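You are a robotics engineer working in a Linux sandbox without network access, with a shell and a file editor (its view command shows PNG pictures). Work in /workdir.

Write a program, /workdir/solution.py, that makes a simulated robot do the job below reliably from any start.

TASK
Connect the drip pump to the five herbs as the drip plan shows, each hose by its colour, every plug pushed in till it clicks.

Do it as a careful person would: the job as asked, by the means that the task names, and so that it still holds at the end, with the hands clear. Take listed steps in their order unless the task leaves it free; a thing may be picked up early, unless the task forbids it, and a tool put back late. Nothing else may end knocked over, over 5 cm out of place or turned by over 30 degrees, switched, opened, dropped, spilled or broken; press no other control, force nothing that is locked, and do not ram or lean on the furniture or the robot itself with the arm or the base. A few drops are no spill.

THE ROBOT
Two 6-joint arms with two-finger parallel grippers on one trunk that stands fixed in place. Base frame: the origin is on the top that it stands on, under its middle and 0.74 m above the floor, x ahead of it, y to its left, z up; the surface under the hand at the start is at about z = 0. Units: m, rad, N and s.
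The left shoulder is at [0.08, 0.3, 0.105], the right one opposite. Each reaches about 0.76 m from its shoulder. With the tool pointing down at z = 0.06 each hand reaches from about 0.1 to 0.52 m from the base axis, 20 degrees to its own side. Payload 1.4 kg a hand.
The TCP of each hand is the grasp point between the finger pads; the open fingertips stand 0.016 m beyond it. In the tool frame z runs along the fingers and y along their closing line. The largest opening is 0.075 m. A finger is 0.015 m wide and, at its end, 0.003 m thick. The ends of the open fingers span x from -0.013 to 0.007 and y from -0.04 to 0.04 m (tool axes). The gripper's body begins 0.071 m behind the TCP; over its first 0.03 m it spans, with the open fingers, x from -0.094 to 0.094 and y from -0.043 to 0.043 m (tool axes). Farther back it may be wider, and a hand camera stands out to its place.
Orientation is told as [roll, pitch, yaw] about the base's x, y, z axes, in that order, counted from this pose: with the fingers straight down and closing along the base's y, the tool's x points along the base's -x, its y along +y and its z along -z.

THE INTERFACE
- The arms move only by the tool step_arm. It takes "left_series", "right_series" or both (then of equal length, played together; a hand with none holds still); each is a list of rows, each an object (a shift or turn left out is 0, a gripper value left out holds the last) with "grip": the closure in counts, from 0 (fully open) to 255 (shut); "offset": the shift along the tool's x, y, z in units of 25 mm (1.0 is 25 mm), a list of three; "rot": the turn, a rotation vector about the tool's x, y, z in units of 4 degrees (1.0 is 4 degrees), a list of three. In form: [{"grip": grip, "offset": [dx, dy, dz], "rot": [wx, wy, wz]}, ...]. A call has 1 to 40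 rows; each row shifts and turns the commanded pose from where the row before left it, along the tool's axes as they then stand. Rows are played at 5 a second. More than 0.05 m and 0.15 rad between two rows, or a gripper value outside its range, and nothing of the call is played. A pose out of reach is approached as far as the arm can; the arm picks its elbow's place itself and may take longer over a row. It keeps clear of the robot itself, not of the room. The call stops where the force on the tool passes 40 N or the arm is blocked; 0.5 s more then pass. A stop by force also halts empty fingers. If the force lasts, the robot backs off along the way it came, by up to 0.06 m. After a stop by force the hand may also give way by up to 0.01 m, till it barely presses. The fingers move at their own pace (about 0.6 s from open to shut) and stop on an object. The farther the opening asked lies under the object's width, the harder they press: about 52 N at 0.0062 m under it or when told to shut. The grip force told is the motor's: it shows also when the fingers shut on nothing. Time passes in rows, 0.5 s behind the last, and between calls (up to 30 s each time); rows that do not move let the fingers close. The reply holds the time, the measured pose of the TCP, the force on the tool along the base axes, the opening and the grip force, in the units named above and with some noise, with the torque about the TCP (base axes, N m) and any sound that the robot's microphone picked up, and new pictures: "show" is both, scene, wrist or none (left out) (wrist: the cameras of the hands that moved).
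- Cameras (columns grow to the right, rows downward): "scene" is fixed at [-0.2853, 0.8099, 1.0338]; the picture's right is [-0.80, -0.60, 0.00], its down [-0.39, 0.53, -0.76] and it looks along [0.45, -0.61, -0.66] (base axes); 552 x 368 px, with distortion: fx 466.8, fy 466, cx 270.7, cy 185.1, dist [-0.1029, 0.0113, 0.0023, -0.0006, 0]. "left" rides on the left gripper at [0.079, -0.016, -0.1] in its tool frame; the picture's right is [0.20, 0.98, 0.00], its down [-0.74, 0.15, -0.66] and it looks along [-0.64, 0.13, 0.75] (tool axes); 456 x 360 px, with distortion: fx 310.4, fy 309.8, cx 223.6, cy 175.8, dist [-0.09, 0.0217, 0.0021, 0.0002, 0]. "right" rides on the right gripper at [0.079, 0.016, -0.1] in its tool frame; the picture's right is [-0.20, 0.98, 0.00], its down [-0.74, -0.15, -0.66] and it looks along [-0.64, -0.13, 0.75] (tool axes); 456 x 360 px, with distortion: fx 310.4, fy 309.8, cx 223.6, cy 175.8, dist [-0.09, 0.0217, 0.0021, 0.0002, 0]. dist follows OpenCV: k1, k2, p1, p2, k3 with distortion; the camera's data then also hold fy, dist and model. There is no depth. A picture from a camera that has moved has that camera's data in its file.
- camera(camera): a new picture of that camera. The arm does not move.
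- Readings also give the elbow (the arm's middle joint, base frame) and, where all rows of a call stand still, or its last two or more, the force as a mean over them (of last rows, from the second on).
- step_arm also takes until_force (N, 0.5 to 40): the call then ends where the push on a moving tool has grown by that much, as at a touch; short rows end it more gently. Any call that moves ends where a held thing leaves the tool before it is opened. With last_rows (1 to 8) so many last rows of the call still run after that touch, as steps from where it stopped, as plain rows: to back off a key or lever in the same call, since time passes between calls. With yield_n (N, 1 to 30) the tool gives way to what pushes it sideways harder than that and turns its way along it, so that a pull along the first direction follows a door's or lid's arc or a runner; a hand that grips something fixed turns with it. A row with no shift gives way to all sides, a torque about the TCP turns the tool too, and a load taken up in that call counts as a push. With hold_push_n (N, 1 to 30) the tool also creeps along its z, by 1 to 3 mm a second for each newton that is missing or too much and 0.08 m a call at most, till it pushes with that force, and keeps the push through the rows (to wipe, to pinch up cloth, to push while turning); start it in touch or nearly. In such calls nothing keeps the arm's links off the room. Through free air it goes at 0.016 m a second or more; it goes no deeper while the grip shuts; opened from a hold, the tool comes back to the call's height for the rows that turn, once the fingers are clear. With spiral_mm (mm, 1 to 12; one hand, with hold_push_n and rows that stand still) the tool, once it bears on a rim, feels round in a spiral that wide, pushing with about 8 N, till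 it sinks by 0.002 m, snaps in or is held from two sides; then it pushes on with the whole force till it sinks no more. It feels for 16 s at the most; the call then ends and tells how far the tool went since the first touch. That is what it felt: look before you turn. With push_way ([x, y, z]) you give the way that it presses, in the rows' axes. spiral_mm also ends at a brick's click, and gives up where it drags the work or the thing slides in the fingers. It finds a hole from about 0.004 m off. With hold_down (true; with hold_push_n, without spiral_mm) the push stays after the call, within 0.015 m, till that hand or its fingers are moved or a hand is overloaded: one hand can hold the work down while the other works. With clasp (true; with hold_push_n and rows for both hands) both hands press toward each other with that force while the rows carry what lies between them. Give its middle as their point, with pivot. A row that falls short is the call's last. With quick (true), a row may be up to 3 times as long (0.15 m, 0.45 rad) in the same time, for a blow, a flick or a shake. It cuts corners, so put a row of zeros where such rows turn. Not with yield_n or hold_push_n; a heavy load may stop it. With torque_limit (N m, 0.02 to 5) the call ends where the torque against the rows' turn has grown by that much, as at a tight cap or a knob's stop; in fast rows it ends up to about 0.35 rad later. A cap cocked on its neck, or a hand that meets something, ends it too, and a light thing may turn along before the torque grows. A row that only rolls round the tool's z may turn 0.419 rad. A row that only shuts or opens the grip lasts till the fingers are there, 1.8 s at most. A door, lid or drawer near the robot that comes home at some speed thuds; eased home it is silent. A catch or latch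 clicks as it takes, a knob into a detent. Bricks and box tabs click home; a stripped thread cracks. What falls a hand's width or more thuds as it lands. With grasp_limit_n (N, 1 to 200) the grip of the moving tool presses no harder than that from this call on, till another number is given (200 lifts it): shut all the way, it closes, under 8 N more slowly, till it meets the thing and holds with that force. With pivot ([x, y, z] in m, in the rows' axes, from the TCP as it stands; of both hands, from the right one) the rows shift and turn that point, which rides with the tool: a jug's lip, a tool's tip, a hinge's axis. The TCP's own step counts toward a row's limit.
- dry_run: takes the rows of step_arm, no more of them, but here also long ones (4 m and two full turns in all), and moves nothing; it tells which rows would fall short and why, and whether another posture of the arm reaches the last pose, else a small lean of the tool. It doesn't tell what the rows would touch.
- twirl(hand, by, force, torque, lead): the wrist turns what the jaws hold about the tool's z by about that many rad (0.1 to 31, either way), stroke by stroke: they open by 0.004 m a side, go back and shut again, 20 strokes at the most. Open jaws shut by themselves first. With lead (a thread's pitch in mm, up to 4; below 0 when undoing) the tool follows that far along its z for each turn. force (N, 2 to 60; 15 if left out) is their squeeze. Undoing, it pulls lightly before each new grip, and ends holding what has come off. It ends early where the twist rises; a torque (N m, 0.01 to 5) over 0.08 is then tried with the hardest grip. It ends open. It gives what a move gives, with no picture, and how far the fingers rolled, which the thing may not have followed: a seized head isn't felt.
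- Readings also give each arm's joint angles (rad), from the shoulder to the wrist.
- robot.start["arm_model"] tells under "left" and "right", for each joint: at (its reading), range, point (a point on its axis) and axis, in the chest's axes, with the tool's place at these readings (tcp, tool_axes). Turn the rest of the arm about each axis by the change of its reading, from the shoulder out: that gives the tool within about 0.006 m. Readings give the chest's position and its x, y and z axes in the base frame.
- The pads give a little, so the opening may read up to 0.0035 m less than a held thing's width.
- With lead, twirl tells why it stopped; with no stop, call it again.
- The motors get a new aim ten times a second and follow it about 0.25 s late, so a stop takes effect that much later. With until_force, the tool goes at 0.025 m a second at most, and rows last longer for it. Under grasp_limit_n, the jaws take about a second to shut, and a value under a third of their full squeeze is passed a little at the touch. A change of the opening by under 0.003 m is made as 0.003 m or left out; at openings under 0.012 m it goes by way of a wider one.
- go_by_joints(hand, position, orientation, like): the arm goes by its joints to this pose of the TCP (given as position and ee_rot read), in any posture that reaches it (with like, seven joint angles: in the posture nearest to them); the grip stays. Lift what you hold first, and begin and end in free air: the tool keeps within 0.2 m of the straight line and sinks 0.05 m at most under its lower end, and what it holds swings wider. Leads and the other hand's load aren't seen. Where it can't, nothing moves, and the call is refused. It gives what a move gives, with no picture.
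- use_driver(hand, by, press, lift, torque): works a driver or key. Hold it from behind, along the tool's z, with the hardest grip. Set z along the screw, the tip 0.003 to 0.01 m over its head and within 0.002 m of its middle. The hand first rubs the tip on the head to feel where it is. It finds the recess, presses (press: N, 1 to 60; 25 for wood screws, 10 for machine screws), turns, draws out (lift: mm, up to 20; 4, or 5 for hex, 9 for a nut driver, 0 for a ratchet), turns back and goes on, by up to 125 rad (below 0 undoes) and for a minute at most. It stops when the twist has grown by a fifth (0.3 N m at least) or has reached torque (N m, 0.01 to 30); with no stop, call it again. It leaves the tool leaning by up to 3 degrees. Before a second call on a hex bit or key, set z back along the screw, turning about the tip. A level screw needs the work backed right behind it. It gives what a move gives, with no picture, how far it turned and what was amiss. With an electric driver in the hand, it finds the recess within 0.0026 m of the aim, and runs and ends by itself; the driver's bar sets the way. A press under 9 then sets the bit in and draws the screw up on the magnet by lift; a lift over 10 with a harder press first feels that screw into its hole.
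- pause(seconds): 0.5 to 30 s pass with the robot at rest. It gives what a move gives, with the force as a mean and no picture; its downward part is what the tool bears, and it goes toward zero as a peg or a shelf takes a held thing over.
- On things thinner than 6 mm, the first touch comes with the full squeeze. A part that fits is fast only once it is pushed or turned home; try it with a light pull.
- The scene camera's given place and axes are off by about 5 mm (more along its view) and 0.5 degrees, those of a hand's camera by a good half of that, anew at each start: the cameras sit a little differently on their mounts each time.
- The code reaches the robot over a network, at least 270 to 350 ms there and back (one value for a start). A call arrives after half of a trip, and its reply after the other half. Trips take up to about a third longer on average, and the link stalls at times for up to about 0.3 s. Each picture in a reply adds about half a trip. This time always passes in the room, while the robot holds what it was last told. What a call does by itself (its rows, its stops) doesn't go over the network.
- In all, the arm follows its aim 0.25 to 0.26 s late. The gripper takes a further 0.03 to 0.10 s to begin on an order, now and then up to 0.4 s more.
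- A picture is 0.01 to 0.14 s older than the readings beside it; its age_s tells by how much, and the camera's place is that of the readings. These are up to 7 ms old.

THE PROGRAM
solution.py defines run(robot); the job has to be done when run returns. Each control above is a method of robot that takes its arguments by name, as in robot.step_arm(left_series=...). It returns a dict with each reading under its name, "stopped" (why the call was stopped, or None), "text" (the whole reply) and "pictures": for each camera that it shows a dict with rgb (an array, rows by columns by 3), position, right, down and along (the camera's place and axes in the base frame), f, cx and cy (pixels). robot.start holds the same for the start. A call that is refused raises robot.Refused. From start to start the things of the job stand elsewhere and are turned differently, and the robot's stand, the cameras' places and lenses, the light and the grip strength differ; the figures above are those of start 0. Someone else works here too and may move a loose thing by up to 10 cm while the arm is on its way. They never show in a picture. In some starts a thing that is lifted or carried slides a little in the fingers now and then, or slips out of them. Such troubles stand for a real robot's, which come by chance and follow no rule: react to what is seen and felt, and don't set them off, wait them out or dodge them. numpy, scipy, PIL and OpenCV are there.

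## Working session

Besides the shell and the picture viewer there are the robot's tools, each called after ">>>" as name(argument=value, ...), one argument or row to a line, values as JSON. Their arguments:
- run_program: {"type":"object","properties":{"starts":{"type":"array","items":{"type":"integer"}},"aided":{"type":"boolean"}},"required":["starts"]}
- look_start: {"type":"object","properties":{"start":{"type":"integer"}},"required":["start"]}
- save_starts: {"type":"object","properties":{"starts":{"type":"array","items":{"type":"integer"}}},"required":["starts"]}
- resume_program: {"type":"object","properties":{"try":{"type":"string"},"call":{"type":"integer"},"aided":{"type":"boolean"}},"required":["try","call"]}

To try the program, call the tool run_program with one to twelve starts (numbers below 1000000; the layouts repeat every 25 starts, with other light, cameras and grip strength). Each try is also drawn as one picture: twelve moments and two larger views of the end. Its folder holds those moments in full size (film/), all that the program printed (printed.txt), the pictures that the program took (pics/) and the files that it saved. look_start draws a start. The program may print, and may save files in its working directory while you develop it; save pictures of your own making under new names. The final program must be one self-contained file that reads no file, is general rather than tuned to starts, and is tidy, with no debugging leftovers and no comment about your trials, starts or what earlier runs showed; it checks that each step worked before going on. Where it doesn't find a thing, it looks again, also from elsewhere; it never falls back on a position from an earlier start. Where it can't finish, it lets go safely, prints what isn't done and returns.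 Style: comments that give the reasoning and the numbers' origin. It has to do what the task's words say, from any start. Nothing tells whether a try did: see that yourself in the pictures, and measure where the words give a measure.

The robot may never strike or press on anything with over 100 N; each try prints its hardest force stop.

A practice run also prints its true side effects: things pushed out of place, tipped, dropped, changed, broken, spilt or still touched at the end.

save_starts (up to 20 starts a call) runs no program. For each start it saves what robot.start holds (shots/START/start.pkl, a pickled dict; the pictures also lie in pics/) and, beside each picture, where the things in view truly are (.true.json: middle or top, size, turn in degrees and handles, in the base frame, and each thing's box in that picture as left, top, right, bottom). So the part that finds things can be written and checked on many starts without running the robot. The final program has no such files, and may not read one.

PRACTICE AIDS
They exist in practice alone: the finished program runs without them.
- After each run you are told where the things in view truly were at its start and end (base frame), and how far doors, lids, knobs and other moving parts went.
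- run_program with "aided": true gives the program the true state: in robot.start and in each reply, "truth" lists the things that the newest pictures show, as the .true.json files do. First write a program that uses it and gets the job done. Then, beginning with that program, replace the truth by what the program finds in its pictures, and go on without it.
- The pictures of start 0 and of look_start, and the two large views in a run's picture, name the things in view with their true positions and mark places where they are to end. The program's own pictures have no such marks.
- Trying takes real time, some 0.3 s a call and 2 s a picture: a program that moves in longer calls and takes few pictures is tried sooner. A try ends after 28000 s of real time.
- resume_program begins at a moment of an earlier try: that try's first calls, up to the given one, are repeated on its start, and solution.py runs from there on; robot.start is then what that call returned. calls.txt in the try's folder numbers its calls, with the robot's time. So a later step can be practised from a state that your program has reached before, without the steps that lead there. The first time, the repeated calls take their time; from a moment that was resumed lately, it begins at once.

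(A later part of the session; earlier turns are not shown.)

```bash
cd /workdir && cat src/60_hand.py
```

```text
# ---------------------------------------------------------------------------- handling one plug

# Around a plug the fingers open only this far, so as not to take a neighbouring hose with it.
AJAR = 0.023
# Grips in N. The pads' friction is about 1, so the table turns a plug in a loose grip, and a light
# one slips at some 15 N, long before a snagged hose tears. Only the push needs the full one.
LOOSE, LIGHT, FULL = 1.5, 8, 200
# From this tilt the camera sees a plug's pin over its barrel, and the wrist can take most headings.
STEEP = np.radians(22)
# A plug whose pin has found the hole stops this far short of home, till it is pushed hard.
DETENT = 0.005


class Grasp:
    """Where a plug's middle sits in the tool frame, and which way its pin points there."""

    def __init__(self, seat, axis, reverse=False, roll=0.0):
        self.seat, self.axis, self.reverse, self.roll = seat, axis, reverse, roll

    @classmethod
    def planned(cls, tilt=TILT, roll=0.0, reverse=False, depth=0.0055, room=0.0055):
        """The hand leans back by tilt and sideways by roll. The pads take the barrel's rear half and
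        reach depth below its middle, or as far as the lower finger can with that much room."""
        up = np.array([-np.sin(tilt), 0, -np.cos(tilt)])
        forward = np.array([-np.cos(tilt), 0, np.sin(tilt)])
        if roll:
            depth = min(depth, (room - 0.011 * abs(np.sin(roll))) / np.cos(roll))
        return cls(np.array([0.007, 0, 0.016]) + depth * up + (0.004 + 0.003 * np.cos(tilt)) * forward,
                   -forward if reverse else forward, reverse, roll)

    @property
    def tilt(self):
        return np.arctan2(abs(self.axis[2]), abs(self.axis[0]))

    def upright(self):
        return Grasp(self.seat, self.axis, self.reverse)

    def measured(self, plug, tool):
        """This grasp as it turned out, from the plug's pose and the tool's."""
        return Grasp(tool[1].T @ (plug.place - tool[0]), tool[1].T @ plug.axis, self.reverse)

    def pose(self, place, yaw):
        """The tool's pose with the plug lying level at this place."""
        up = np.cross(self.axis, [0, -1.0 if self.reverse else 1.0, 0])
        up /= np.linalg.norm(up)
        axes = turn(yaw * UP) @ turn([self.roll, 0, 0]) @ np.array([self.axis, np.cross(up, self.axis), up])
        return place - axes @ self.seat, axes

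    def plug(self, colour, tool):
        return Plug(colour, tool[0] + tool[1] @ self.seat, tool[1] @ self.axis)


def show(p): return '%s %s yaw %.0f pitch %.1f q %.2f' % (p.colour, np.round(p.place * 1000), np.degrees(p.yaw), np.degrees(p.pitch), getattr(p, 'quality', 0))  #DBG
def showg(g): return 'seat %s tilt %.1f skew %.1f roll %.0f%s' % (np.round(g.seat * 1000, 1), np.degrees(g.tilt), np.degrees(g.axis[1]), np.degrees(g.roll), ' rev' * g.reverse)  #DBG
  #DBG
  #DBG
class Hand:
    """What one arm can do with a plug."""

    def __init__(self, rig, arm):
        self.rig, self.arm = rig, arm
        self.grasp = None               # set while something is between the shut fingers
        self.sockets = {}               # where this hand's camera saw the sockets from close by

    def posture(self, grasp, plug, room=0.005):
        """The posture for this grasp of a plug on the table, if it can be had from above with that
        much room. Where room is asked for, the joints keep 0.15 rad in reserve, too."""
        rig, arm = self.rig, self.arm
        place, axes = grasp.pose(plug.place, plug.yaw)
        q, miss = arm.reach(place, axes)
        reserve = np.minimum(q - arm.limits[:, 0], arm.limits[:, 1] - q).min()
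        if miss > 0.002 or room and reserve < 0.15 or rig.clearance(arm, q, AJAR)[0] < room:
            return None
        above, miss = arm.solve(place + 0.05 * UP, axes, q)
        if miss > 0.01 or rig.clearance(arm, above, AJAR)[0] < room - 0.004:
            return None
        points = arm.outline(q, AJAR)[:14]
        between = (points[:, None] + np.linspace(0, 1, 5)[:, None, None, None] * (points - points[:, None]))
        return q if rig.panel.plug_clearance(between.reshape(-1, 3)) > room - 0.001 else None

    def twist(self, place, yaw):
        """How far a heading is from that of the arm, seen from above, when it reaches for a place."""
        return abs(wrap(yaw - self.arm.bearing(place)))

    def can_get_to(self, grasp, plug):
        """As posture, but also asks the robot, for which the other arm has to make way."""
        q = self.posture(grasp, plug)
        if q is None:
            return False
        rig = self.rig
        tether, rig.tether = rig.tether, None       # the way there is made with empty hands
        rig.park(rig.other(self.arm))
        path, rig.tether = rig.route(self.arm, q), tether
        return path is not None

    def serves(self, index, grasp=Grasp.planned(), room=0.001):
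        """Whether a plug held like this can be pushed home in that socket."""
        panel = self.rig.panel
        q, miss = self.arm.reach(*grasp.pose(panel.socket(index) - BARREL_HALF * panel.inward, panel.yaw))
        return miss < 0.002 and self.rig.clearance(self.arm, q, AJAR)[0] > room

    def hover(self, grasp, plug, opening=AJAR):
        """Go above a plug and look at it, steeply if possible, so that its pin shows."""
        rig, arm = self.rig, self.arm
        q = arm.reach(*grasp.pose(plug.place, plug.yaw))[0]
        for tilt in np.linspace(min(STEEP, grasp.tilt), grasp.tilt, 3):
            place, axes = Grasp.planned(tilt, grasp.roll, grasp.reverse).pose(plug.place, plug.yaw)
            above, miss = arm.solve(place + 0.055 * UP, axes, q)
            if miss < 0.01:
                break
        rig.tag = "hover"  #DBG
        return rig.travel(arm, rig.raised(arm, above, 0.0, 0.01), grip=grip_for(opening), rest=2, look=True)

    def approach(self, grasp, plug, height):
        """Bring the fingers to this height over their place at the plug."""
        if self.posture(grasp, plug, room=0.0) is None:
            raise Trouble(f"the {plug.colour} plug does not lie where it can be taken like this")
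        place, axes = grasp.pose(plug.place, plug.yaw)
        # Fingers that touch something are not corrected: pressing would make them slide on closing.
        return self.rig.settle(self.arm, place + height * UP, axes, 0.002, tries=2 if height else 1)

    def squeeze(self, force):
        self.rig.follow(self.arm, [], grip=SHUT, rest=1, grasp_limit_n=force)

    def shut_on(self, grasp, plug, force):
        self.rig.tag = "shut"  #DBG
        self.squeeze(force)
        if not self.holds_plug():
            print("   gap", self.arm.opening)  #DBG
            raise Trouble(f"the fingers did not close on the {plug.colour} plug alone")
        # Closing centres the plug between the fingers and turns it square to them.
        self.grasp = grasp.measured(plug, self.arm.pose)
        self.grasp.seat[1] = self.grasp.axis[1] = 0
        self.grasp.axis /= np.linalg.norm(self.grasp.axis)
        print("   expect ", showg(self.grasp), "gap", self.arm.opening)  #DBG

    def holds_plug(self):
        return 0.0125 < self.arm.opening < 0.018      # the pads give, so a barrel reads 0.0145

    def pick(self, grasp, plug):
        """Take a plug from the table, starting from hover."""
        self.rig.tag = "near"  #DBG
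        self.approach(grasp, plug, 0.018)
        if not grasp.reverse:
            # A last look, in nearly the final posture, takes out what the calibration has missed.
            # That is mostly sideways, by the wrist's play.
            view, aside = self.rig.look(self.arm), heading(plug.yaw + np.pi / 2)
            near = max((fit_plug(view, plug.shifted(step * aside), np.array([0.002, 0.002, 0.0012, 0.04, 0.02]))
                        for step in (0, -0.007, 0.007)), key=lambda fit: fit.quality)
            print("   near", show(near))  #DBG
            if near.quality > 0.38:
                plug, off = near, abs((near.place - plug.place) @ aside)
                if off > 0.003:
                    self.approach(grasp, plug, 0.018)
        self.rig.tag = "down"  #DBG
        miss = self.approach(grasp, plug, 0)
        print("   miss", np.round(miss * 1000, 1))  #DBG
        self.shut_on(grasp, plug, LIGHT)

    def resting(self):
        """How the hand stands to lay its load down. However that sits, the fingers clear the table."""
        return Grasp.planned(min(self.grasp.tilt, TILT), reverse=self.grasp.reverse, depth=0.002)

    def lower(self, place, axes, height=0.08):
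        rig, arm = self.rig, self.arm
        rig.tag = "put"  #DBG
        rig.travel(arm, arm.reach(place + 0.02 * UP, axes)[0], height)
        rig.slide(arm, place, axes, rest=1, step=0.007)

    def put_down(self, spot, height=0.08):
        self.lower(*self.resting().pose(spot.place, spot.yaw), height)
        self.let_go()

    def press_flat(self, spot):
        """Turn a steeply taken plug in the fingers to the tilt that the panel needs, by pressing it
        on a bare spot of the table. It is never let go, as its hose would swing it round."""
        rig, arm = self.rig, self.arm
        flat = Grasp.planned(depth=0.007)
        place, axes = flat.pose(spot.place, spot.yaw)
        self.lower(place + 0.007 * UP, axes)
        # The wrist gives 1.5 mm per newton, so this presses with some 4 N.
        rig.tag = "flat"  #DBG
        rig.slide(arm, place - 0.006 * UP, axes, rest=2, step=0.005, grip=SHUT, grasp_limit_n=LOOSE)
        print("   pressed", np.round((arm.pose[0] - place) * 1000, 1), "grip", rig.reply[arm.name + "_grasp_force"], "F", np.round(arm.force), [(t["centre"][2], t["tilt"]) for t in rig.reply.get("truth", []) if t["name"] == spot.colour + " plug" and np.linalg.norm(t["centre"] - spot.place) < 0.04])  #DBG
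        rig.look(arm)  #DBG
        self.shut_on(flat, Plug(spot.colour, flat.plug(None, arm.pose).place, spot.axis), LIGHT)
        rig.slide(arm, place + 0.01 * UP, axes)

    def let_go(self):
        rig, arm = self.rig, self.arm
        self.grasp = rig.tether = None
        rig.follow(arm, [], grip=grip_for(AJAR), rest=1)
        place, axes = arm.pose
        rig.tag = "away"  #DBG
        rig.slide(arm, place + 0.035 * UP - 0.012 * rig.panel.inward, axes, rest=1)

    def before(self, socket, gap, shift=np.zeros(3)):
        """The tool's pose with the pin's end that far in front of a socket."""
        panel = self.rig.panel
        return self.grasp.pose(socket - (PIN_END + gap) * panel.inward + shift, panel.yaw)

    def line_up(self, colour, index, taken):
        """Measure the socket and the plug, which may have slid since it was taken, in one picture."""
        rig, arm, panel = self.rig, self.arm, self.rig.panel
        socket = panel.socket(index)
        # From a little below and aside the camera sees the whole ring over the plug.
        place, axes = self.before(socket, 0.012, -0.012 * UP - 0.0067 * arm.side * panel.left)
        rig.tag = "carry"  #DBG
        if np.linalg.norm(place - arm.pose[0]) > 0.04:
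            rig.travel(arm, arm.reach(place + 0.012 * UP - 0.008 * panel.inward, axes)[0])
        self.squeeze(FULL)
        rig.tag = "low"  #DBG
        rig.settle(arm, place, axes, 0.003, tries=2)
        if not self.holds_plug():
            raise Trouble(f"the {colour} plug has slipped from the fingers")
        view = rig.look(arm)
        guess, spread = taken.plug(colour, view.tool), np.array([0.001, 0.0007, 0.0015, 0.012, 0.008])
        plug = fit_plug(view, guess, spread, True)
        if plug.quality < 0.43:         # weak for a plug in hand: it may have slid out of that range
            slid = max((fit_plug(view, guess.shifted(ahead * guess.axis + up * UP), spread, True)
                        for ahead in (-0.01, -0.005, 0, 0.005) for up in (-0.005, 0.002)), key=lambda fit: fit.quality)
            print("   slid?", "q %.2f -> %.2f" % (plug.quality, slid.quality), np.round((slid.place - guess.place) * 1000, 1))  #DBG
            if slid.quality > plug.quality + 0.04:
                plug = slid
        # From behind the pitch shows only to 2 degrees, so only a clear change is believed.
        turned = fit_plug(view, plug, np.array([0.001, 0.0004, 0.0012, 0.012, 0.1]), True)
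        print("   in hand", showg(taken.measured(plug, view.tool)), "q %.2f" % plug.quality, "turned %.1f q %.2f" % (np.degrees(turned.pitch - plug.pitch), turned.quality), self.truth(view, plug))  #DBG
        if abs(turned.pitch - plug.pitch) > np.radians(4.5) and turned.quality > plug.quality + 0.03:
            plug = turned
        self.grasp = taken.measured(plug, view.tool)
        offset, quality = fit_sockets(view, panel, socket[None], np.array([0.001, 0.003, 0.003]))
        print("   ring", np.round(offset * 1000, 1), "q %.2f" % quality)  #DBG
        self.sockets[index] = socket + offset * (quality > 0.3)
        # The tank's and the plants' room is drawn generously, and 4 mm of that may be used up.
        if plug.quality < 0.33 or not self.serves(index, self.grasp, -0.004):
            raise Trouble(f"the {colour} plug sits badly in the fingers")
        return self.sockets[index]

    def truth(self, view, plug):  #DBG
        T = [t for t in self.rig.reply.get("truth", []) if t["name"] == plug.colour + " plug"]  #DBG
        if not T: return ""  #DBG
        t = min(T, key=lambda t: np.linalg.norm(t["centre"] - plug.place))  #DBG
        mid = np.array(t["centre"]) - 0.0035 * plug.axis - [0.4305 - self.rig.panel.middle[0], 0, 0]  #DBG
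        return "ERR %s pitch %.1f" % (np.round((plug.place - mid) * 1000), np.degrees(plug.pitch) - t.get("tilt", 90) + 90)  #DBG
  #DBG
    def feel_into(self, socket, lift):
        """Let the pin find the hole, starting that much above it. Returns whether it has."""
        rig, arm = self.rig, self.arm
        rig.tag = "before"  #DBG
        rig.settle(arm, *self.before(socket, 0.004, lift * UP), 0.0012)
        rig.tag = "spiral"  #DBG
        reply = rig.take(rig.robot.step_arm(**{arm.name + "_series": [{}] * 3}, hold_push_n=8,
                                            spiral_mm=4, push_way=self.grasp.axis.tolist()))
        rig.reset_aim(arm)
        print("   spiral", "sank" if "sank" in (reply["stopped"] or "") else reply["stopped"], self.tell(socket))  #DBG
        # A pin that went straight in has nothing to sink into; one that missed slides far down.
        plug = self.grasp.plug(None, arm.pose)
        tip = plug.place + PIN_END * plug.axis - socket
        depth = tip @ rig.panel.inward
        return "snap" in rig.heard or (np.linalg.norm(tip - depth * rig.panel.inward) < 0.008
                                       and depth > (0.003 if "sank" in (reply["stopped"] or "") else 0.007))

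    def tell(self, socket, bend=0):  #DBG
        place, axes = self.arm.true_pose(self.arm.q - bend)  #DBG
        tip = place + axes @ (self.grasp.seat + PIN_END * self.grasp.axis)  #DBG
        twist = turn_vector(axes @ self.before(socket, 0)[1].T)  #DBG
        return "tip %s twist %s F %s %s" % (np.round((tip - socket) * 1000, 1), np.round(np.degrees(twist), 1), np.round(self.arm.force), self.rig.heard)  #DBG
  #DBG
    def push(self, socket, forces):
        """Push with these forces in turn till the plug clicks. It jams when tilted by 4 degrees and
        the wrist is soft, so each joint is commanded beyond its place by what the force bends it."""
        rig, arm, panel = self.rig, self.arm, self.rig.panel
        pin = self.grasp.seat + PIN_END * self.grasp.axis
        straight = self.before(socket, 0)[1]
        bend, trim = np.zeros(6), np.zeros(3)

        def press(force, leans):
            nonlocal bend, trim
            place, axes = arm.true_pose(arm.q - bend)
            tip, path = place + axes @ pin, []
            for lean in leans + [np.zeros(3)]:
                goal = turn(trim + lean) @ straight
                q = arm.solve(tip - goal @ pin, goal, arm.q)[0]
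                _, _, points, directions = arm.chain(q)
                lever = np.cross(directions, tip - points) @ panel.inward
                # The robot stops when a joint trails its command by 0.4 rad.
                torque = lever * min(force, 0.34 / np.abs(lever / Arm.STIFFNESS).max())
                bend = Arm.FLEX * torque
                path += [q + torque / Arm.STIFFNESS + bend] * (2 if leans else 1)
            rig.follow(arm, path, rest=1, step=0.012)
            left = turn_vector(straight @ arm.true_pose(arm.q - bend)[1].T)
            trim = np.clip(trim + 0.4 * left, -0.06, 0.06)
            print("     F", force, "rock" * bool(leans), self.tell(socket, bend), np.round(np.degrees(trim), 1))  #DBG

        rig.tag = "push"  #DBG
        # Friction holds a slightly cocked pin; rocking by 3 degrees walks it in.
        rocking = [0.05 * way for way in (UP, panel.left, -UP, -panel.left)]
        try:
            for force, leans in [(f, leans) for f in forces for leans in ([[], rocking] if f > 15 else [[]])]:
                if "snap" in rig.heard or not self.holds_plug():
                    break
                press(force, leans)
            press(2, [])                # enough to stay put while the fingers open
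        except Trouble as trouble:      # the stop has taken the force off
            print(f"The push ended early: {trouble}.")
        return "snap" in rig.heard

    def insert(self, colour, index):
        """Bring the plug in hand into its socket's hole. The fingers stay on it."""
        taken = self.grasp
        # The wrist dips under the push, so the pin finds the hole from 1 mm below to 4 mm above.
        # Its height is also the least sure, so further tries start higher and lower.
        for lift in (0.0015, 0.0045, -0.0005):
            socket = self.line_up(colour, index, taken)
            self.rig.heard = ""
            if self.feel_into(socket, lift) or not self.draw_back():
                return socket
        raise Trouble(f"the {colour} plug does not find its hole")

    def draw_back(self):
        """Take the pin off the panel. Returns False if it sticks in a hole."""
        rig, arm, panel = self.rig, self.arm, self.rig.panel
        rig.tag = "out"  #DBG
        for _ in range(2):
            plug = self.grasp.plug(None, arm.pose)
            if panel.gap(plug.place) > PIN_END + 0.004:
                break
            rig.slide(arm, *self.grasp.pose(plug.place - 0.014 * panel.inward, panel.yaw), rest=2, step=0.008)
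            print("   out lag", np.round(arm.command - arm.q, 3), self.tell(plug.place + PIN_END * plug.axis))  #DBG
            if np.abs(arm.command - arm.q).max() > 0.06:        # some 6 N bend the wrist that far
                rig.reset_aim(arm)
                return False
        return True

    def press_home(self, colour, index):
        """Take a plug that sits in its hole anew, square to the socket and with the hand flatter,
        which shortens the wrist's lever by a quarter, and push hard. Returns whether it clicked."""
        rig, arm, panel = self.rig, self.arm, self.rig.panel
        socket = self.sockets.get(index, panel.socket(index))
        plug = Plug(colour, socket - (BARREL_HALF + DETENT) * panel.inward, panel.inward)
        grasp = Grasp.planned(np.radians(55), depth=0.007)
        place, axes = grasp.pose(plug.place, plug.yaw)
        rig.tag = "regrasp"  #DBG
        if self.grasp:
            self.grasp = None
            rig.follow(arm, [], grip=grip_for(AJAR), rest=1)
        else:
            rig.travel(arm, arm.reach(place + 0.03 * UP, axes)[0], grip=grip_for(AJAR))
            rig.settle(arm, place + 0.018 * UP, axes, 0.002, tries=2)
        miss = rig.settle(arm, place, axes, 0.0012)
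        print("   regrasp miss", np.round(miss * 1000, 1))  #DBG
        rig.look(arm)  #DBG
        self.shut_on(grasp, plug, FULL)
        rig.heard = ""
        clicked = self.push(socket, (5, 11, 17, 22, 26, 30))
        self.let_go()
        return clicked
```

```bash
cd /workdir && cat src/30_vision.py
```

```text
# ---------------------------------------------------------------------------- pictures

class View:
    """A picture with its camera's true pose."""

    def __init__(self, picture, arm=None):
        self.rgb = picture["rgb"]
        self.height, self.width = self.rgb.shape[:2]
        self.matrix = np.array([[picture["f"], 0, picture["cx"]], [0, picture["fy"], picture["cy"]],
                                [0, 0, 1.0]])
        self.focal = picture["f"]
        self.distortion = np.array(picture["dist"], float)
        axes = Rotation.from_matrix(np.array([picture[k] for k in ("right", "down", "along")]).T)
        self.read = (np.array(picture["position"], float), axes.as_matrix())
        self.place, self.axes = self.read
        self.arm = arm
        self._shades = self._slopes = None
        if arm:
            self.q, self.load, self.opening = arm.q, arm.wrist_load(arm.q), arm.opening
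            self.plain_tool = arm.chain(arm.q)[:2]
            self.calibrate(arm.calibration)

    def calibrate(self, calibration):
        """Work out where the hand and its camera truly were."""
        place, axes, _, _ = self.arm.chain(self.q + self.arm.joint_error(self.load, calibration))
        place = place + calibration[6:9]
        change = axes @ self.plain_tool[1].T
        self.tool = (place, axes)
        self.place = place + change @ (self.read[0] - self.plain_tool[0]) + axes @ calibration[9:12]
        self.axes = turn(axes @ calibration[12:15]) @ change @ self.read[1]

    def project(self, points):
        local = (np.atleast_2d(points) - self.place) @ self.axes
        x, y = (local[:, :2] / np.maximum(local[:, 2:], 1e-4)).T
        k1, k2, p1, p2, k3 = self.distortion
        r2 = np.minimum(x * x + y * y, 1.5)     # the lens model only holds within the picture
        radial = 1 + k1 * r2 + k2 * r2 ** 2 + k3 * r2 ** 3
        x, y = np.clip(x, -5, 5), np.clip(y, -5, 5)
        bent = np.c_[x * radial + 2 * p1 * x * y + p2 * (r2 + 2 * x * x),
                     y * radial + 2 * p2 * x * y + p1 * (r2 + 2 * y * y)]
        return bent * np.diag(self.matrix)[:2] + self.matrix[:2, 2]

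    def rays(self, pixels):
        flat = cv2.undistortPoints(np.asarray(pixels, float).reshape(-1, 1, 2), self.matrix,
                                   self.distortion).reshape(-1, 2)
        rays = np.c_[flat, np.ones(len(flat))] @ self.axes.T
        return rays / np.linalg.norm(rays, axis=1, keepdims=True)

    def hit(self, pixels, point, normal=UP):
        """Where the pixels' rays meet a plane; far away for rays that don't."""
        rays = self.rays(pixels)
        length = (point - self.place) @ normal / (rays @ normal + 1e-12)
        return self.place + rays * np.where(length > 0, length, 100.0)[:, None]

    def margin(self, pixels):
        """How far pixels lie inside the picture."""
        return np.minimum(pixels, [self.width - 1, self.height - 1] - pixels).min(axis=-1)

    def table_colour(self):
        """The colour of the bare table between the robot and the racks, if enough of it shows."""
        rows, columns = np.mgrid[2:self.height:4, 2:self.width:4].reshape(2, -1)
        points = self.hit(np.c_[columns, rows], np.zeros(3))
        on_table = (points[:, 0] > 0.1) & (points[:, 0] < 0.38) & (np.abs(points[:, 1]) < 0.5)
        colours = cv2.blur(self.rgb, (3, 3))[rows, columns][on_table] + 4.0
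        colours = colours[(colours.min(axis=1) > 65) & (colours.max(axis=1) < 1.5 * colours.min(axis=1))]
        return np.median(colours, axis=0) if len(colours) > 150 else None

    @property
    def shades(self):
        """For each hose colour, and for "dark", a map from 0 to 1 of how much a pixel is of it."""
        if self._shades is None:
            neutral = self.arm.table_colour if self.arm else self.table_colour()
            pixels = (cv2.GaussianBlur(self.rgb.astype(np.float32), (0, 0), 0.6) + 4) \
                / neutral.astype(np.float32)
            a, b = np.log(pixels[..., 0] / pixels[..., 1]), np.log(pixels[..., 2] / pixels[..., 1])
            value, saturation = pixels.max(axis=2), np.hypot(a, b)
            shades = {"dark": np.clip((0.6 - value) / 0.25, 0, 1)}
            for colour, (ca, cb) in CHROMA.items():
                # A pixel on an edge lies on the line from grey to the colour; wood and pots lie off it.
                size = np.hypot(ca, cb)
                share, off = (a * ca + b * cb) / size ** 2, np.abs(a * cb - b * ca) / size
                shades[colour] = (np.clip((share - 0.2) / 0.5, 0, 1)
                                  * np.clip((0.17 + 0.12 * share - off) / 0.08, 0, 1)
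                                  * np.clip((value - 0.15) / 0.1, 0, 1))
            # White is told from the table by being 1.5 times as bright as the table around it.
            grey = pixels.mean(axis=2)
            table = np.where((saturation < 0.15) & (grey > 0.55), grey, 1.0)[::4, ::4]
            table = cv2.medianBlur(np.clip(table * 100, 0, 255).astype(np.uint8), 27) / 100
            table = cv2.resize(table, (self.width, self.height))
            shades["white"] = (np.clip((grey / table - 1.05) / 0.25, 0, 1)
                               * np.clip((0.25 - saturation) / 0.1, 0, 1))
            self._shades = shades
        return self._shades

    def slopes(self, points, tangents):
        """At points of an outline, for each pose tried: how steeply each colour's logarithm changes
        per pixel across the outline (toward its right in the picture) and along it."""
        if self._slopes is None:
            image = cv2.GaussianBlur(np.log(self.rgb.astype(np.float32) + 25), (0, 0), 0.9)
            self._slopes = [cv2.Sobel(image, cv2.CV_32F, *order, scale=1 / 8) for order in ((1, 0), (0, 1))]
        pixels = self.project(points.reshape(-1, 3)).reshape(points.shape[:2] + (2,))
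        # The outline's direction hardly differs between the poses tried, so one set serves all.
        way = self.project(points[0] + 0.0005 * tangents) - pixels[0]
        way /= np.linalg.norm(way, axis=1, keepdims=True) + 1e-9
        right, down = (cv2.remap(slope, pixels.astype(np.float32), None, cv2.INTER_LINEAR)
                       for slope in self._slopes)
        return down * way[:, :1] - right * way[:, 1:], right * way[:, :1] + down * way[:, 1:]


def best_of(score, size, count=1500):
    """The vector that scores best under a unit normal prior cut off at 3, and its score. Edges give
    many narrow peaks, so this draws samples and narrows down on the best (cross-entropy search)."""
    random = np.random.default_rng(0)
    mean, covariance = np.zeros(size), np.eye(size)
    samples = np.zeros((0, size))
    for draw in (4 * count, count, count, count, count, count // 2, count // 2, count // 2):
        samples = np.vstack([samples, np.clip(random.multivariate_normal(mean, covariance, draw), -3, 3)])
        scores = score(samples)
        order = np.argsort(0.004 * np.square(samples).sum(axis=1) - scores)[:max(draw // 60, 20)]
        samples = samples[order]
        mean, covariance = samples[:10].mean(axis=0), 1.5 * np.cov(samples.T) + 1e-5 * np.eye(size)
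    return samples[0], scores[order[0]]


def find_fingertips(view):
    """Pixels of the open fingers' two tips, where they stand out against a bright ground."""
    value = cv2.GaussianBlur(view.rgb.max(axis=2).astype(np.float32), (0, 0), 0.6)
    tips = []
    for column, row in view.project(view.tool[0] + FINGERTIPS @ view.tool[1].T).round().astype(int):
        patch = cv2.resize(value[row - 16:row + 24, column - 24:column + 24], None, fx=4, fy=4)
        dark, bright = np.percentile(patch, [5, 75])
        _, labels = cv2.connectedComponents((patch < (dark + bright) / 2).astype(np.uint8))
        finger = np.bincount(labels[-1], minlength=2)[1:].argmax() + 1
        rows, columns = np.nonzero(labels == finger)
        if bright < 1.4 * dark or len(rows) < 400 or rows.min() == 0:
            return None
        end = rows < rows.min() + 12
        tips.append((np.array([columns[end].mean(), rows[end].mean()]) + 0.5) / 4 - 0.5
                    + [column - 24, row - 16])
    return np.array(tips)


# What find_fingertips marks, in the tool frame: just inside each finger's rear corner.
FINGERTIPS = np.array([[0.006, -0.0388, 0.0152], [0.006, 0.0388, 0.0152]])


def find_rings(view):
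    """Pixels of the sockets' middles: bright ellipses with a dark hole in the middle."""
    grey = cv2.GaussianBlur(view.rgb.astype(np.float32).mean(axis=2), (0, 0), 0.6)
    groups = []
    for level in (45, 55, 70, 85, 105, 130, 160):       # the rings are metal and vary in brightness
        contours, tree = cv2.findContours((grey > level).astype(np.uint8), cv2.RETR_CCOMP,
                                          cv2.CHAIN_APPROX_NONE)
        for contour, (_, _, hole, parent) in zip(contours, tree[0] if contours else []):
            if parent >= 0 or hole < 0 or not 15 <= len(contour) <= 200:
                continue
            middle, (short, long), _ = cv2.fitEllipse(contour)
            if (short > 0.4 * long
                    and abs(cv2.contourArea(contour) / (np.pi * short * long / 4) - 1) < 0.06
                    and np.linalg.norm(contours[hole].reshape(-1, 2).mean(axis=0) - middle) < 0.1 * long):
                same = [g for g in groups if np.linalg.norm(np.subtract(g[0], middle)) < 3]
                if same:
                    same[0].append(middle)
                else:
                    groups.append([middle])
    return np.array([np.median(g, axis=0) for g in groups]).reshape(-1, 2)


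class Plug:
    """A plug's colour, the middle of its barrel and the way that its pin points."""

    def __init__(self, colour, place, axis):
        self.colour, self.place, self.axis = colour, place, axis

    @property
    def yaw(self):
        return np.arctan2(self.axis[1], self.axis[0])

    @property
    def pitch(self):
        return np.arcsin(self.axis[2])

    def shifted(self, shift):
        return Plug(self.colour, self.place + shift, self.axis)


class PlugPatch:
    """The pixels around a plug in one view, to be compared with the plug's silhouette."""

    def __init__(self, view, colour, place):
        self.view, self.colour = view, colour
        self.pixel = np.linalg.norm(place - view.place) / view.focal       # its size at the plug
        column, row = view.project(place)[0].round().astype(int)
        reach = int(0.039 / self.pixel) + 2
        step = max(1, reach // 24)
        rows, columns = np.mgrid[row - reach:row + reach + 1:step,
                                 column - reach:column + reach + 1:step].reshape(2, -1)
        inside = view.margin(np.c_[columns, rows]) >= 0
        rows, columns = rows[inside], columns[inside]
        self.rays = view.rays(np.c_[columns, rows]) if len(rows) else np.zeros((0, 3))
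        seen = {name: shade[rows, columns] for name, shade in view.shades.items()}
        self.own, self.brass, self.dark = seen[colour], seen["yellow"], seen["dark"]
        # Fingers and other hoses may hide the plug, so their pixels tell little.
        hiding = [shade for name, shade in seen.items() if name not in (colour, "yellow")]
        self.weight = 1 - 0.8 * np.max(hiding, axis=0)

    def cover(self, place, axis, blur=0.5):
        """How much of each pixel the barrel, the pin, the collar and the hose's end take."""
        offset = self.view.place - place
        cosine = self.rays @ axis
        sine = np.sqrt(np.maximum(1 - cosine ** 2, 1e-6))
        across = np.abs(self.rays @ np.cross(offset, axis)) / sine
        along = (offset @ axis - cosine * (self.rays @ offset)) / sine

        def cylinder(start, end, radius, bevel):
            cap = np.sqrt(np.maximum((radius - bevel) ** 2 - across ** 2, 0)) * np.abs(cosine)
            side = across - radius + bevel
            ends = np.maximum((start + bevel) * sine - along, along - (end - bevel) * sine) - cap
            outside = (np.hypot(np.maximum(side, 0), np.maximum(ends, 0))
                       + np.minimum(np.maximum(side, ends), 0) - bevel)
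            return 1 / (1 + np.exp(np.clip(outside / (blur * self.pixel), -30, 30)))

        parts = [cylinder(BARREL_HALF, PIN_END, PIN_R, 0.002),
                 cylinder(-BARREL_HALF, BARREL_HALF, BARREL_R, 0.002),
                 cylinder(-COLLAR_END, -BARREL_HALF, COLLAR_R, 0.0005),
                 cylinder(-COLLAR_END - 0.006, -COLLAR_END, HOSE_R, 0.0005)]
        free = 1.0
        for i in range(4) if offset @ axis > 0 else range(3, -1, -1):     # nearer parts hide the rest
            parts[i], free = parts[i] * free, free * (1 - parts[i])
        return parts

    def misfit(self, place, axis, blur=0.5):
        pin, barrel, collar, hose = self.cover(place, axis, blur)
        if self.colour == "yellow":
            return np.r_[self.weight * (pin + barrel + hose - self.own), 0.7 * collar * (1 - self.dark)]
        return np.r_[self.weight * (barrel + hose - self.own), self.weight * (pin - self.brass),
                     0.7 * collar * (1 - self.dark)]

    def match(self, place, axis):
        """The shares of the barrel, the pin and the collar that have their colours."""
        pin, barrel, collar, _ = self.cover(place, axis)
        return [part @ shade / max(part.sum(), 1.0)
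                for part, shade in ((barrel, self.own), (pin, self.brass), (collar, self.dark))]


def find_plugs(view, colour, panel):
    """The plugs of one colour that lie on the table in this view."""
    # A barrel is where the colour is 16 mm wide; the hose is only 6 mm.
    width = cv2.distanceTransform((view.shades[colour] > 0.4).astype(np.uint8), cv2.DIST_L2, 5)
    smooth = cv2.GaussianBlur(width, (0, 0), 1.0)
    rows, columns = np.nonzero((smooth >= cv2.dilate(smooth, np.ones((5, 5)))) & (width > 1.5))
    if not len(rows):
        return []
    places = view.hit(np.c_[columns, rows], BARREL_R * UP)
    sizes = width[rows, columns] * ((places - view.place) @ view.axes[:, 2]) / view.focal / BARREL_R
    likely = ((sizes > 0.6) & (sizes < 1.6) & (panel.gap(places) > -0.015) & (places[:, 0] > -0.05)
              & (np.abs(places[:, 1]) < 0.7))
    plugs, tried = [], []
    for i in sorted(np.flatnonzero(likely), key=lambda i: -sizes[i]):
        if any(np.linalg.norm(places[i] - p) < 0.012 for p in tried):
            continue
        tried.append(places[i])
        patch = PlugPatch(view, colour, places[i])
        yaw = min(np.radians(np.arange(0, 360, 20)),
                  key=lambda y: np.square(patch.misfit(places[i], heading(y), 1.0)).sum())
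        fits = [least_squares(lambda v: patch.misfit(np.r_[v[:2], BARREL_R], heading(v[2])),
                              [*places[i][:2], y], x_scale=[0.002, 0.002, 0.1], max_nfev=12, ftol=1e-3)
                for y in (yaw, yaw + np.pi)]
        best = min(fits, key=lambda fit: fit.cost).x
        plug = Plug(colour, np.r_[best[:2], BARREL_R], heading(best[2]))
        plug.barrel, plug.pin, plug.collar = patch.match(plug.place, plug.axis)
        plug.view, plug.pixel = view, view.project(plug.place)[0]
        plug.whole = view.margin(view.project(
            plug.place + np.outer([PIN_END, -COLLAR_END], plug.axis))).min() > 0
        plug.range = np.linalg.norm(plug.place - view.place)
        if plug.barrel > 0.5 and max(plug.pin, plug.collar) > 0.2 \
                and all(np.linalg.norm(plug.place - p.place) > 0.015 for p in plugs):
            plugs.append(plug)
    return plugs


def find_hose(view, colour, panel):
    """Short straight stretches of one hose on the table, as if they were plugs. The crowding of each
    is the area in square centimetres that other hoses and plugs take within the fingers' reach."""
    def on_table(shade):
        rows, columns = np.nonzero(shade > 0.4)
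        points = view.hit(np.c_[columns, rows], HOSE_R * UP) if len(rows) else np.zeros((0, 3))
        return points[(panel.gap(points) > 0) & (np.linalg.norm(points - view.place, axis=1) < 0.45)]

    points = on_table(view.shades[colour])
    others = on_table(np.max([view.shades[other] for other in COLOURS if other != colour], axis=0))
    stretches = []
    for seed in points[::5]:
        if all(np.linalg.norm(seed - other.place) > 0.01 for other in stretches):
            near = points[np.linalg.norm(points - seed, axis=1) < 0.016]
            if len(near) > 30:
                spreads, directions = np.linalg.eigh(np.cov(near.T))
                if spreads[1] < 0.0028 ** 2 and spreads[2] > 0.008 ** 2:        # 6 by 32 mm
                    stretch = Plug(colour, near.mean(axis=0), directions[:, 2])
                    stretch.crowding = 1.9 * np.sum(np.linalg.norm(others - stretch.place, axis=1) < 0.022) / len(near)
                    stretches.append(stretch)
    return stretches


def plug_outline(slope, held):
    """The edges that a plug shows from behind, where slope is the tangent of the angle between the
    line of sight and its axis. For each point: distance along the plug, radius, angle round it
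    (0 faces the camera), whether it lies on the eight-sided barrel, and whether it runs lengthwise."""
    def arc(first, last, count):
        return np.radians(np.linspace(first, last, count))

    # The collar is a black cone.
    points = [(-BARREL_HALF, 0.0047, a, 0, 0) for a in arc(-105, 105, 17)]
    points += [(-COLLAR_END, HOSE_R, a, 0, 0) for a in arc(-90, 90, 11)]
    if held:                            # the glossy barrel mirrors the fingers; only its rear is clear
        return np.array(points + [(-0.0122, BARREL_R, a, 1, 0) for a in arc(0, 348, 30)]).T
    # The barrel's ends are bevelled; a steep view has the bevel's inner edge as its outline.
    points += [(*((0.0138, 0.0064) if slope * np.cos(a) > 0.72 else (0.0115, BARREL_R)), a, 1, 0)
               for a in arc(-75, 75, 15)]
    points += [(*((-0.014, 0.0064) if slope * np.cos(a) < -0.89 else (-0.0122, BARREL_R)), a * side, 1, 0)
               for a in arc(100, 145 if slope < 0.6 else 125, 7) for side in (1, -1)]
    points += [(along, BARREL_R, a, 1, 1) for along in np.linspace(-0.009, 0.009, 6) for a in arc(-90, 90, 2)]
    if slope > 0.75:                    # the pin shows over the barrel
        points += [(PIN_END - 0.001, 0.0022, a, 0, 0) for a in arc(-70, 70, 9)]
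        points += [(along, 0.0027, a, 0, 1) for along in (0.022, 0.0235) for a in arc(-90, 90, 2)]
    return np.array(points).T


def fit_plug(view, guess, spread, held=False):
    """A plug's pose from a close view from behind, by its edges, as the hand's shadow spoils its
    colour. spread is how far it may be from the guess: along, across, up, in yaw and in pitch.
    The result's quality is 0.45 to 0.7 for a plug in clear view and under 0.3 for none."""
    frame = turn(guess.yaw * UP) @ turn([0, -guess.pitch, 0])
    sight = guess.place - view.place
    sideways = np.cross(sight, guess.axis)
    along, radius, angle, barrel, lengthwise = plug_outline(
        np.linalg.norm(sideways) / max(sight @ guess.axis, 1e-3), held)
    sideways /= np.linalg.norm(sideways)
    outward = np.outer(np.cos(angle), np.cross(sideways, guess.axis)) + np.outer(np.sin(angle), sideways)
    tangents = np.where(lengthwise[:, None], guess.axis, np.cross(guess.axis, outward))
    around = np.arctan2(outward @ frame[:, 2], outward @ frame[:, 1])

    def poses(samples):
        change = samples[:, :5] * spread
        return guess.place + change[:, :3] @ frame.T, heading(change[:, 3], change[:, 4]).T @ frame.T

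    def score(samples):
        places, axes = poses(samples)
        # The sixth value rolls the barrel's eight flats.
        off_flat = (around + np.pi / 8 + 0.25 * samples[:, 5:]) % (np.pi / 4) - np.pi / 8
        eight = np.where(lengthwise, np.cos(np.pi / 8 - np.abs(off_flat)), np.cos(np.pi / 8) / np.cos(off_flat))
        square = outward - (axes @ outward.T)[..., None] * axes[:, None]
        points = (places[:, None] + axes[:, None] * along[:, None]
                  + square * (radius * np.where(barrel, eight, 1))[..., None])
        across, parallel = (np.linalg.norm(slope, axis=2) for slope in view.slopes(points, tangents))
        edge = np.maximum(across - parallel, 0)
        return (edge / (edge + 0.08)).mean(axis=1)

    best, quality = best_of(score, 6)
    places, axes = poses(best[None])
    plug = Plug(guess.colour, places[0], axes[0])
    plug.quality = quality
    return plug


def fit_sockets(view, panel, sockets, spread):
    """How far these sockets lie from where they are expected, by their rings' outer (8.5 mm) and
    inner (3.5 mm) edges, and the share of those edges found. spread: inward, leftward, upward."""
    angle = np.radians(np.r_[np.arange(0, 360, 12), np.arange(0, 360, 30)])
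    radius = np.r_[[0.0085] * 30, [0.0035] * 12]
    radial = np.outer(np.cos(angle), panel.left) + np.outer(np.sin(angle), UP)
    outline = (sockets[:, None] + radial * radius[:, None]).reshape(-1, 3)
    # Both edges are followed with the bright metal on the right.
    tangents = np.tile(np.cross(panel.inward, radial) * np.where(radius > 0.005, 1, -1)[:, None], (len(sockets), 1))
    frame = np.array([panel.inward, panel.left, UP])

    def score(samples):
        points = outline + (samples * spread @ frame)[:, None]
        across, lengthwise = (s.mean(axis=2) for s in view.slopes(points, tangents))
        edge = np.maximum(across - np.abs(lengthwise), 0)
        return (edge / (edge + 0.08)).mean(axis=1) * len(sockets)

    best, quality = best_of(score, 3, count=400)
    return best * spread @ frame, quality
```

```bash
cd /workdir && cat src/35_plan.py src/40_calib.py; cat dev/stats.sh; cat dev/replay.py; cat dev/pics.py
```

```text
def read_plan(view, panel):
    """{colour: (outlet, pot)} as indices of SOCKETS, or None if the plan doesn't show clearly.

    The plan draws the pump as a dark bar with five outlets and, below it, the racks as two brown
    bars with three pots each, all in their real order. Each line starts and ends upright."""
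    # Square-on picture of the board, 1 mm a pixel; its exact distance only changes the scale.
    left, height = np.meshgrid(np.arange(0.38, -0.38, -0.001), np.arange(0.46, 0.14, -0.001))
    points = ((panel.middle + 0.12 * panel.inward) * [1, 1, 0]
              + left[..., None] * panel.left + height[..., None] * UP)
    pixels = view.project(points.reshape(-1, 3)).reshape(*left.shape, 2).astype(np.float32)
    image = cv2.remap(view.rgb, pixels, None, cv2.INTER_LINEAR).astype(np.float32) + 4
    shown = view.margin(pixels) >= 0
    middle = image[120:230, 260:500][shown[120:230, 260:500]]
    if len(middle) < 5000:
        return None
    image /= np.percentile(middle, 70, axis=0)          # the paper becomes 1, 1, 1
    chroma, value = np.log(image[..., ::2] / image[..., 1:2]), image.mean(axis=2)

    def bars(mask, width, lettering):
        """Boxes (left, top, width, height) of the level bars of about this width, from the left."""
        mask = cv2.morphologyEx((mask & shown).astype(np.uint8), cv2.MORPH_CLOSE, np.ones(lettering))
        mask = cv2.morphologyEx(mask, cv2.MORPH_OPEN, np.ones((15, 71)))
        return sorted(tuple(box[:4]) for box in cv2.connectedComponentsWithStats(mask)[2][1:]
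                      if 0.9 < box[2] / width < 1.1 and box[3] < 60)

    pump = bars((value < 0.45) & (chroma[..., 0] < 0.1), 261, (1, 31))
    racks = bars((value < 0.55) & (chroma[..., 0] > 0.2), 127, (17, 17))
    if len(pump) != 1 or len(racks) != 2:
        return None

    def line_at(column, row):
        patch = np.s_[int(row) - 2:int(row) + 3, int(column) - 8:int(column) + 9]
        across, brightness = chroma[patch].mean(axis=0), value[patch].mean(axis=0)
        strongest = across[np.linalg.norm(across, axis=1).argmax()]
        if np.linalg.norm(strongest) > 0.25:
            return max(CHROMA, key=lambda c: strongest @ CHROMA[c] / np.linalg.norm(CHROMA[c]))
        return "white" if brightness.min() < 0.88 * brightness.max() else None     # by its outline

    x, y, width, height = pump[0]
    tops = [line_at(x + (k + 0.5) * width / 5, y + height + 9) for k in range(5)]
    ends = [line_at(x + (k + 0.5) * width / 3, y - 10) for x, y, width, _ in racks for k in range(3)]
    print("plan", pump, racks, tops, ends)  #DBG
    if any(tops.count(colour) != 1 or ends.count(colour) != 1 for colour in COLOURS):
        return None
    return {colour: (tops.index(colour), len(OUTLETS) + ends.index(colour)) for colour in COLOURS}


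# ---------------------------------------------------------------------------- calibration

class Adjustment:
    """Fits the arms' calibrations and the panel's place to the plugs and sockets seen in many
    views. The plugs fix the table's plane, the sockets' spacing fixes the scale, and the open
    fingertips tie each camera to its hand."""

    def __init__(self, arms, views, panel):
        self.arms, self.views, self.panel = arms, views, panel
        self.rings = [find_rings(view) for view in views]
        self.tips = [find_fingertips(view) if view.opening > 0.07 else None for view in views]
        self.ring_marks = [(np.zeros(0, int), np.zeros((0, 2))) for _ in views]
        self.plug_marks = [[] for _ in views]
        self.plugs = []
        seen = [(i, plug) for i, view in enumerate(views) for colour in COLOURS
                for plug in find_plugs(view, colour, Panel(panel.middle[0] + 0.05, 0, 0))
                if plug.whole and plug.barrel > 0.7 and plug.range < 0.55]
        # Uncalibrated views agree within 0.12 m, and a hose's two ends lie far wider apart.
        for i, plug in sorted(seen, key=lambda item: item[1].range):
            same = [k for k, other in enumerate(self.plugs) if other.colour == plug.colour
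                    and np.linalg.norm(other.place - plug.place) < 0.12]
            if not same:
                self.plugs.append(plug)
            self.plug_marks[i].append((same[0] if same else len(self.plugs) - 1, plug.pixel))

    def match_rings(self):
        """Place the row of sockets by vote, then name each ring seen."""
        hits = [view.hit(rings, SOCKET_Z * UP) for view, rings in zip(self.views, self.rings) if len(rings)]
        if sum(map(len, hits)) < 12:
            raise Trouble("too few sockets were seen")
        x = np.median(np.vstack(hits)[:, 0])
        best = None
        for yaw in np.radians(np.arange(-12, 12.1, 1.5)):
            panel = Panel(x, 0, yaw)
            points = np.vstack([view.hit(rings, panel.middle, panel.inward)
                                for view, rings in zip(self.views, self.rings) if len(rings)])
            along = (points[np.abs(points[:, 2] - SOCKET_Z) < 0.02] - panel.middle) @ panel.left
            for shift in np.arange(-0.2, 0.2, 0.003):
                off = np.abs(along[:, None] - shift - SOCKETS).min(axis=1)
                votes = np.maximum(1 - off / 0.015, 0).sum()
                if best is None or votes > best[0]:
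                    best = (votes, Panel(*(panel.middle + shift * panel.left)[:2], yaw))
        self.panel = best[1]
        self.name_rings(0.018)

    def name_rings(self, tolerance):
        sockets = self.panel.socket(slice(None))
        for i, (view, rings) in enumerate(zip(self.views, self.rings)):
            if len(rings):
                points = view.hit(rings, self.panel.middle, self.panel.inward)
                off = np.linalg.norm(points[:, None] - sockets, axis=2)
                near = off.min(axis=1) < tolerance
                self.ring_marks[i] = (off.argmin(axis=1)[near], rings[near])

    def fit(self, *losses):
        """Returns the median error in pixels of each arm's views."""
        size = len(Arm.PRIOR)
        count = size * len(self.arms)
        prior = np.r_[np.tile(Arm.PRIOR, len(self.arms)), self.panel.middle[:2],
                      self.panel.yaw, np.ravel([[*plug.place[:2], BARREL_R] for plug in self.plugs])]
        # A plug may lie on another hose, so its height is only nearly known.
        spread = np.r_[np.tile(Arm.SPREAD, len(self.arms)), 0.1, 0.1, 0.1,
                       np.tile([0.2, 0.2, 0.0006], len(self.plugs))]
        values = prior.copy()
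        values[:count] = np.concatenate([arm.calibration for arm in self.arms])
        posed = {}

        def errors(values):
            sockets = Panel(*values[count:count + 3]).socket(slice(None))
            plugs = values[count + 3:].reshape(-1, 3)
            result = []
            for view, marks, (names, rings), tips in zip(self.views, self.plug_marks, self.ring_marks,
                                                         self.tips):
                calibration = values[size * self.arms.index(view.arm):][:size]
                if posed.get(view) != calibration.tobytes():
                    posed[view] = calibration.tobytes()
                    view.calibrate(calibration)
                points = [sockets[names]] + [plugs[k] for k, _ in marks]
                pixels = [rings] + [pixel for _, pixel in marks]
                if tips is not None:
                    points.append(view.tool[0] + FINGERTIPS @ view.tool[1].T)
                    pixels.append(tips)
                result.append((view.project(np.vstack(points)) - np.vstack(pixels)).ravel())
            return result

        # Marks are good to half a pixel; the robust loss drops a plug that was moved meanwhile.
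        for loss in losses:
            values = least_squares(lambda v: np.r_[np.concatenate(errors(v)) / 0.5, (v - prior) / spread],
                                   values, x_scale=np.minimum(spread, 0.01), loss=loss, f_scale=2.5,
                                   max_nfev=15, ftol=1e-4).x
        for k, arm in enumerate(self.arms):
            arm.calibration = values[size * k:size * (k + 1)]
        self.panel = Panel(*values[count:count + 3])
        for plug, place in zip(self.plugs, values[count + 3:].reshape(-1, 3)):
            plug.place = place
        left = errors(values)
        return [np.median(np.abs(np.concatenate([e for e, view in zip(left, self.views) if view.arm is arm])))
                for arm in self.arms]

    def run(self):
        self.fit("linear", "soft_l1", "cauchy")
        self.match_rings()
        self.fit("soft_l1", "cauchy")
        self.name_rings(0.005)
        return self.fit("cauchy")


#!/bin/sh
# usage: stats.sh RUN : troubles, spirals and pushes of a batch
cd /workdir/runs
cat $1_*/dbg.txt | grep -E "^(Trying|The |Letting|Not )" | sed -E 's/(red|green|blue|yellow|white) //; s/(left|right) //g; s/row [0-9]+//' | cut -c1-110 | sort | uniq -c | sort -rn
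echo spirals; cat $1_*/dbg.txt | grep "^   spiral" | awk '{k=$2; if(index($0,"snap"))k=k" snap"; c[k]++} END{for(k in c)print k,c[k]}'
echo pushes; for f in $1_*/dbg.txt; do awk -v f=$f '/spiral/{ph="1:"} /regrasp/{ph="2:"} /^     F/{ if(index($0,"snap") && !d && $2!=2){printf "%s%s%s ",ph,$2,($3=="rock"?"r":""); d=1} } /spiral|regrasp/{d=0; if(index($0,"snap")){printf "S ";d=1}} END{print " " f}' $f; done
import os
os.environ['OMP_NUM_THREADS']='1'
import glob, pickle, numpy as np, cv2
exec(''.join(open(f).read() for f in sorted(glob.glob('/workdir/src/[1-9]*.py'))))
print=builtins.print
from tools import up, grid
def load(run):
    start, log = pickle.load(open(f'/workdir/runs/{run}/log.pkl','rb'))
    return start, log
def view_of(start, r, name, cal=None, tab=None):
    arm = Arm(start, name); k = 0 if name=='left' else 1
    arm.note(r); arm.calibration = r['cals'][k] if cal is None else cal[k]
    arm.table_colour = r['tabs'][k] if tab is None else tab[k]
    return View(r['pictures'][name], arm)
def save(name, img): cv2.imwrite('/workdir/tmp/'+name+'.png', np.ascontiguousarray(img[...,::-1]))
def draw_plug(v, im, p, s, origin, col=(255,0,255), held=False):
    si=p.place-v.place; sw=np.cross(si,p.axis)
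    along, radius, angle, barrel, _ = plug_outline(np.linalg.norm(sw)/max(si@p.axis,1e-3),held); sw/=np.linalg.norm(sw)
    radius=radius*np.where(barrel,0.96,1)
    out=np.outer(np.cos(angle),np.cross(sw,p.axis))+np.outer(np.sin(angle),sw)
    for u in v.project(np.vstack([p.place+np.outer(along,p.axis)+out*radius[:,None],p.place+PIN_END*p.axis])):
        cv2.circle(im,tuple(np.round((u-origin+0.5)*s-0.5).astype(int)),1,col,-1)
def draw_ring(v, im, c, P, s, origin, col=(0,255,255)):
    a=np.radians(np.arange(0,360,20))
    for r in (0.0085,0.0035):
        for u in v.project(c+r*(np.outer(np.cos(a),P.left)+np.outer(np.sin(a),UP))):
            cv2.circle(im,tuple(np.round((u-origin+0.5)*s-0.5).astype(int)),1,col,-1)
def crop_at(v, pt, w=55, h=50, s=3.5):
    c=np.clip(v.project(pt)[0].astype(int),[w,h],[v.width-w,v.height-h])
    im=v.rgb[c[1]-h:c[1]+h,c[0]-w:c[0]+w]
    return up(np.clip(255*(im/v.arm.table_colour*0.55)**0.8,0,255).astype(np.uint8),s), c-[w,h]
def label(im,t):
    im=np.ascontiguousarray(im[::-1,::-1]); cv2.putText(im,t,(5,15),0,0.5,(255,255,0),1); return im
np.set_printoptions(suppress=True,linewidth=200)
exec(open('/workdir/dev/replay.py').read())
import sys
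run=sys.argv[1]; tags=sys.argv[2].split(','); n=int(sys.argv[3]) if len(sys.argv)>3 else 4
sel=eval('slice(%s)'%sys.argv[4]) if len(sys.argv)>4 else slice(None)
start,log=load(run)
ims=[]
for i,r in enumerate(log):
    for name,p in r['pictures'].items():
        if r['tag'] in tags and name!='scene':
            im=np.ascontiguousarray(p['rgb'][::-1,::-1])
            cv2.putText(im,f"{i} {r['tag']} {name[0]}",(5,15),0,0.5,(255,255,0),1); ims.append(im)
ims=ims[sel]
print(len(ims)); save('p',grid(ims,n))
```

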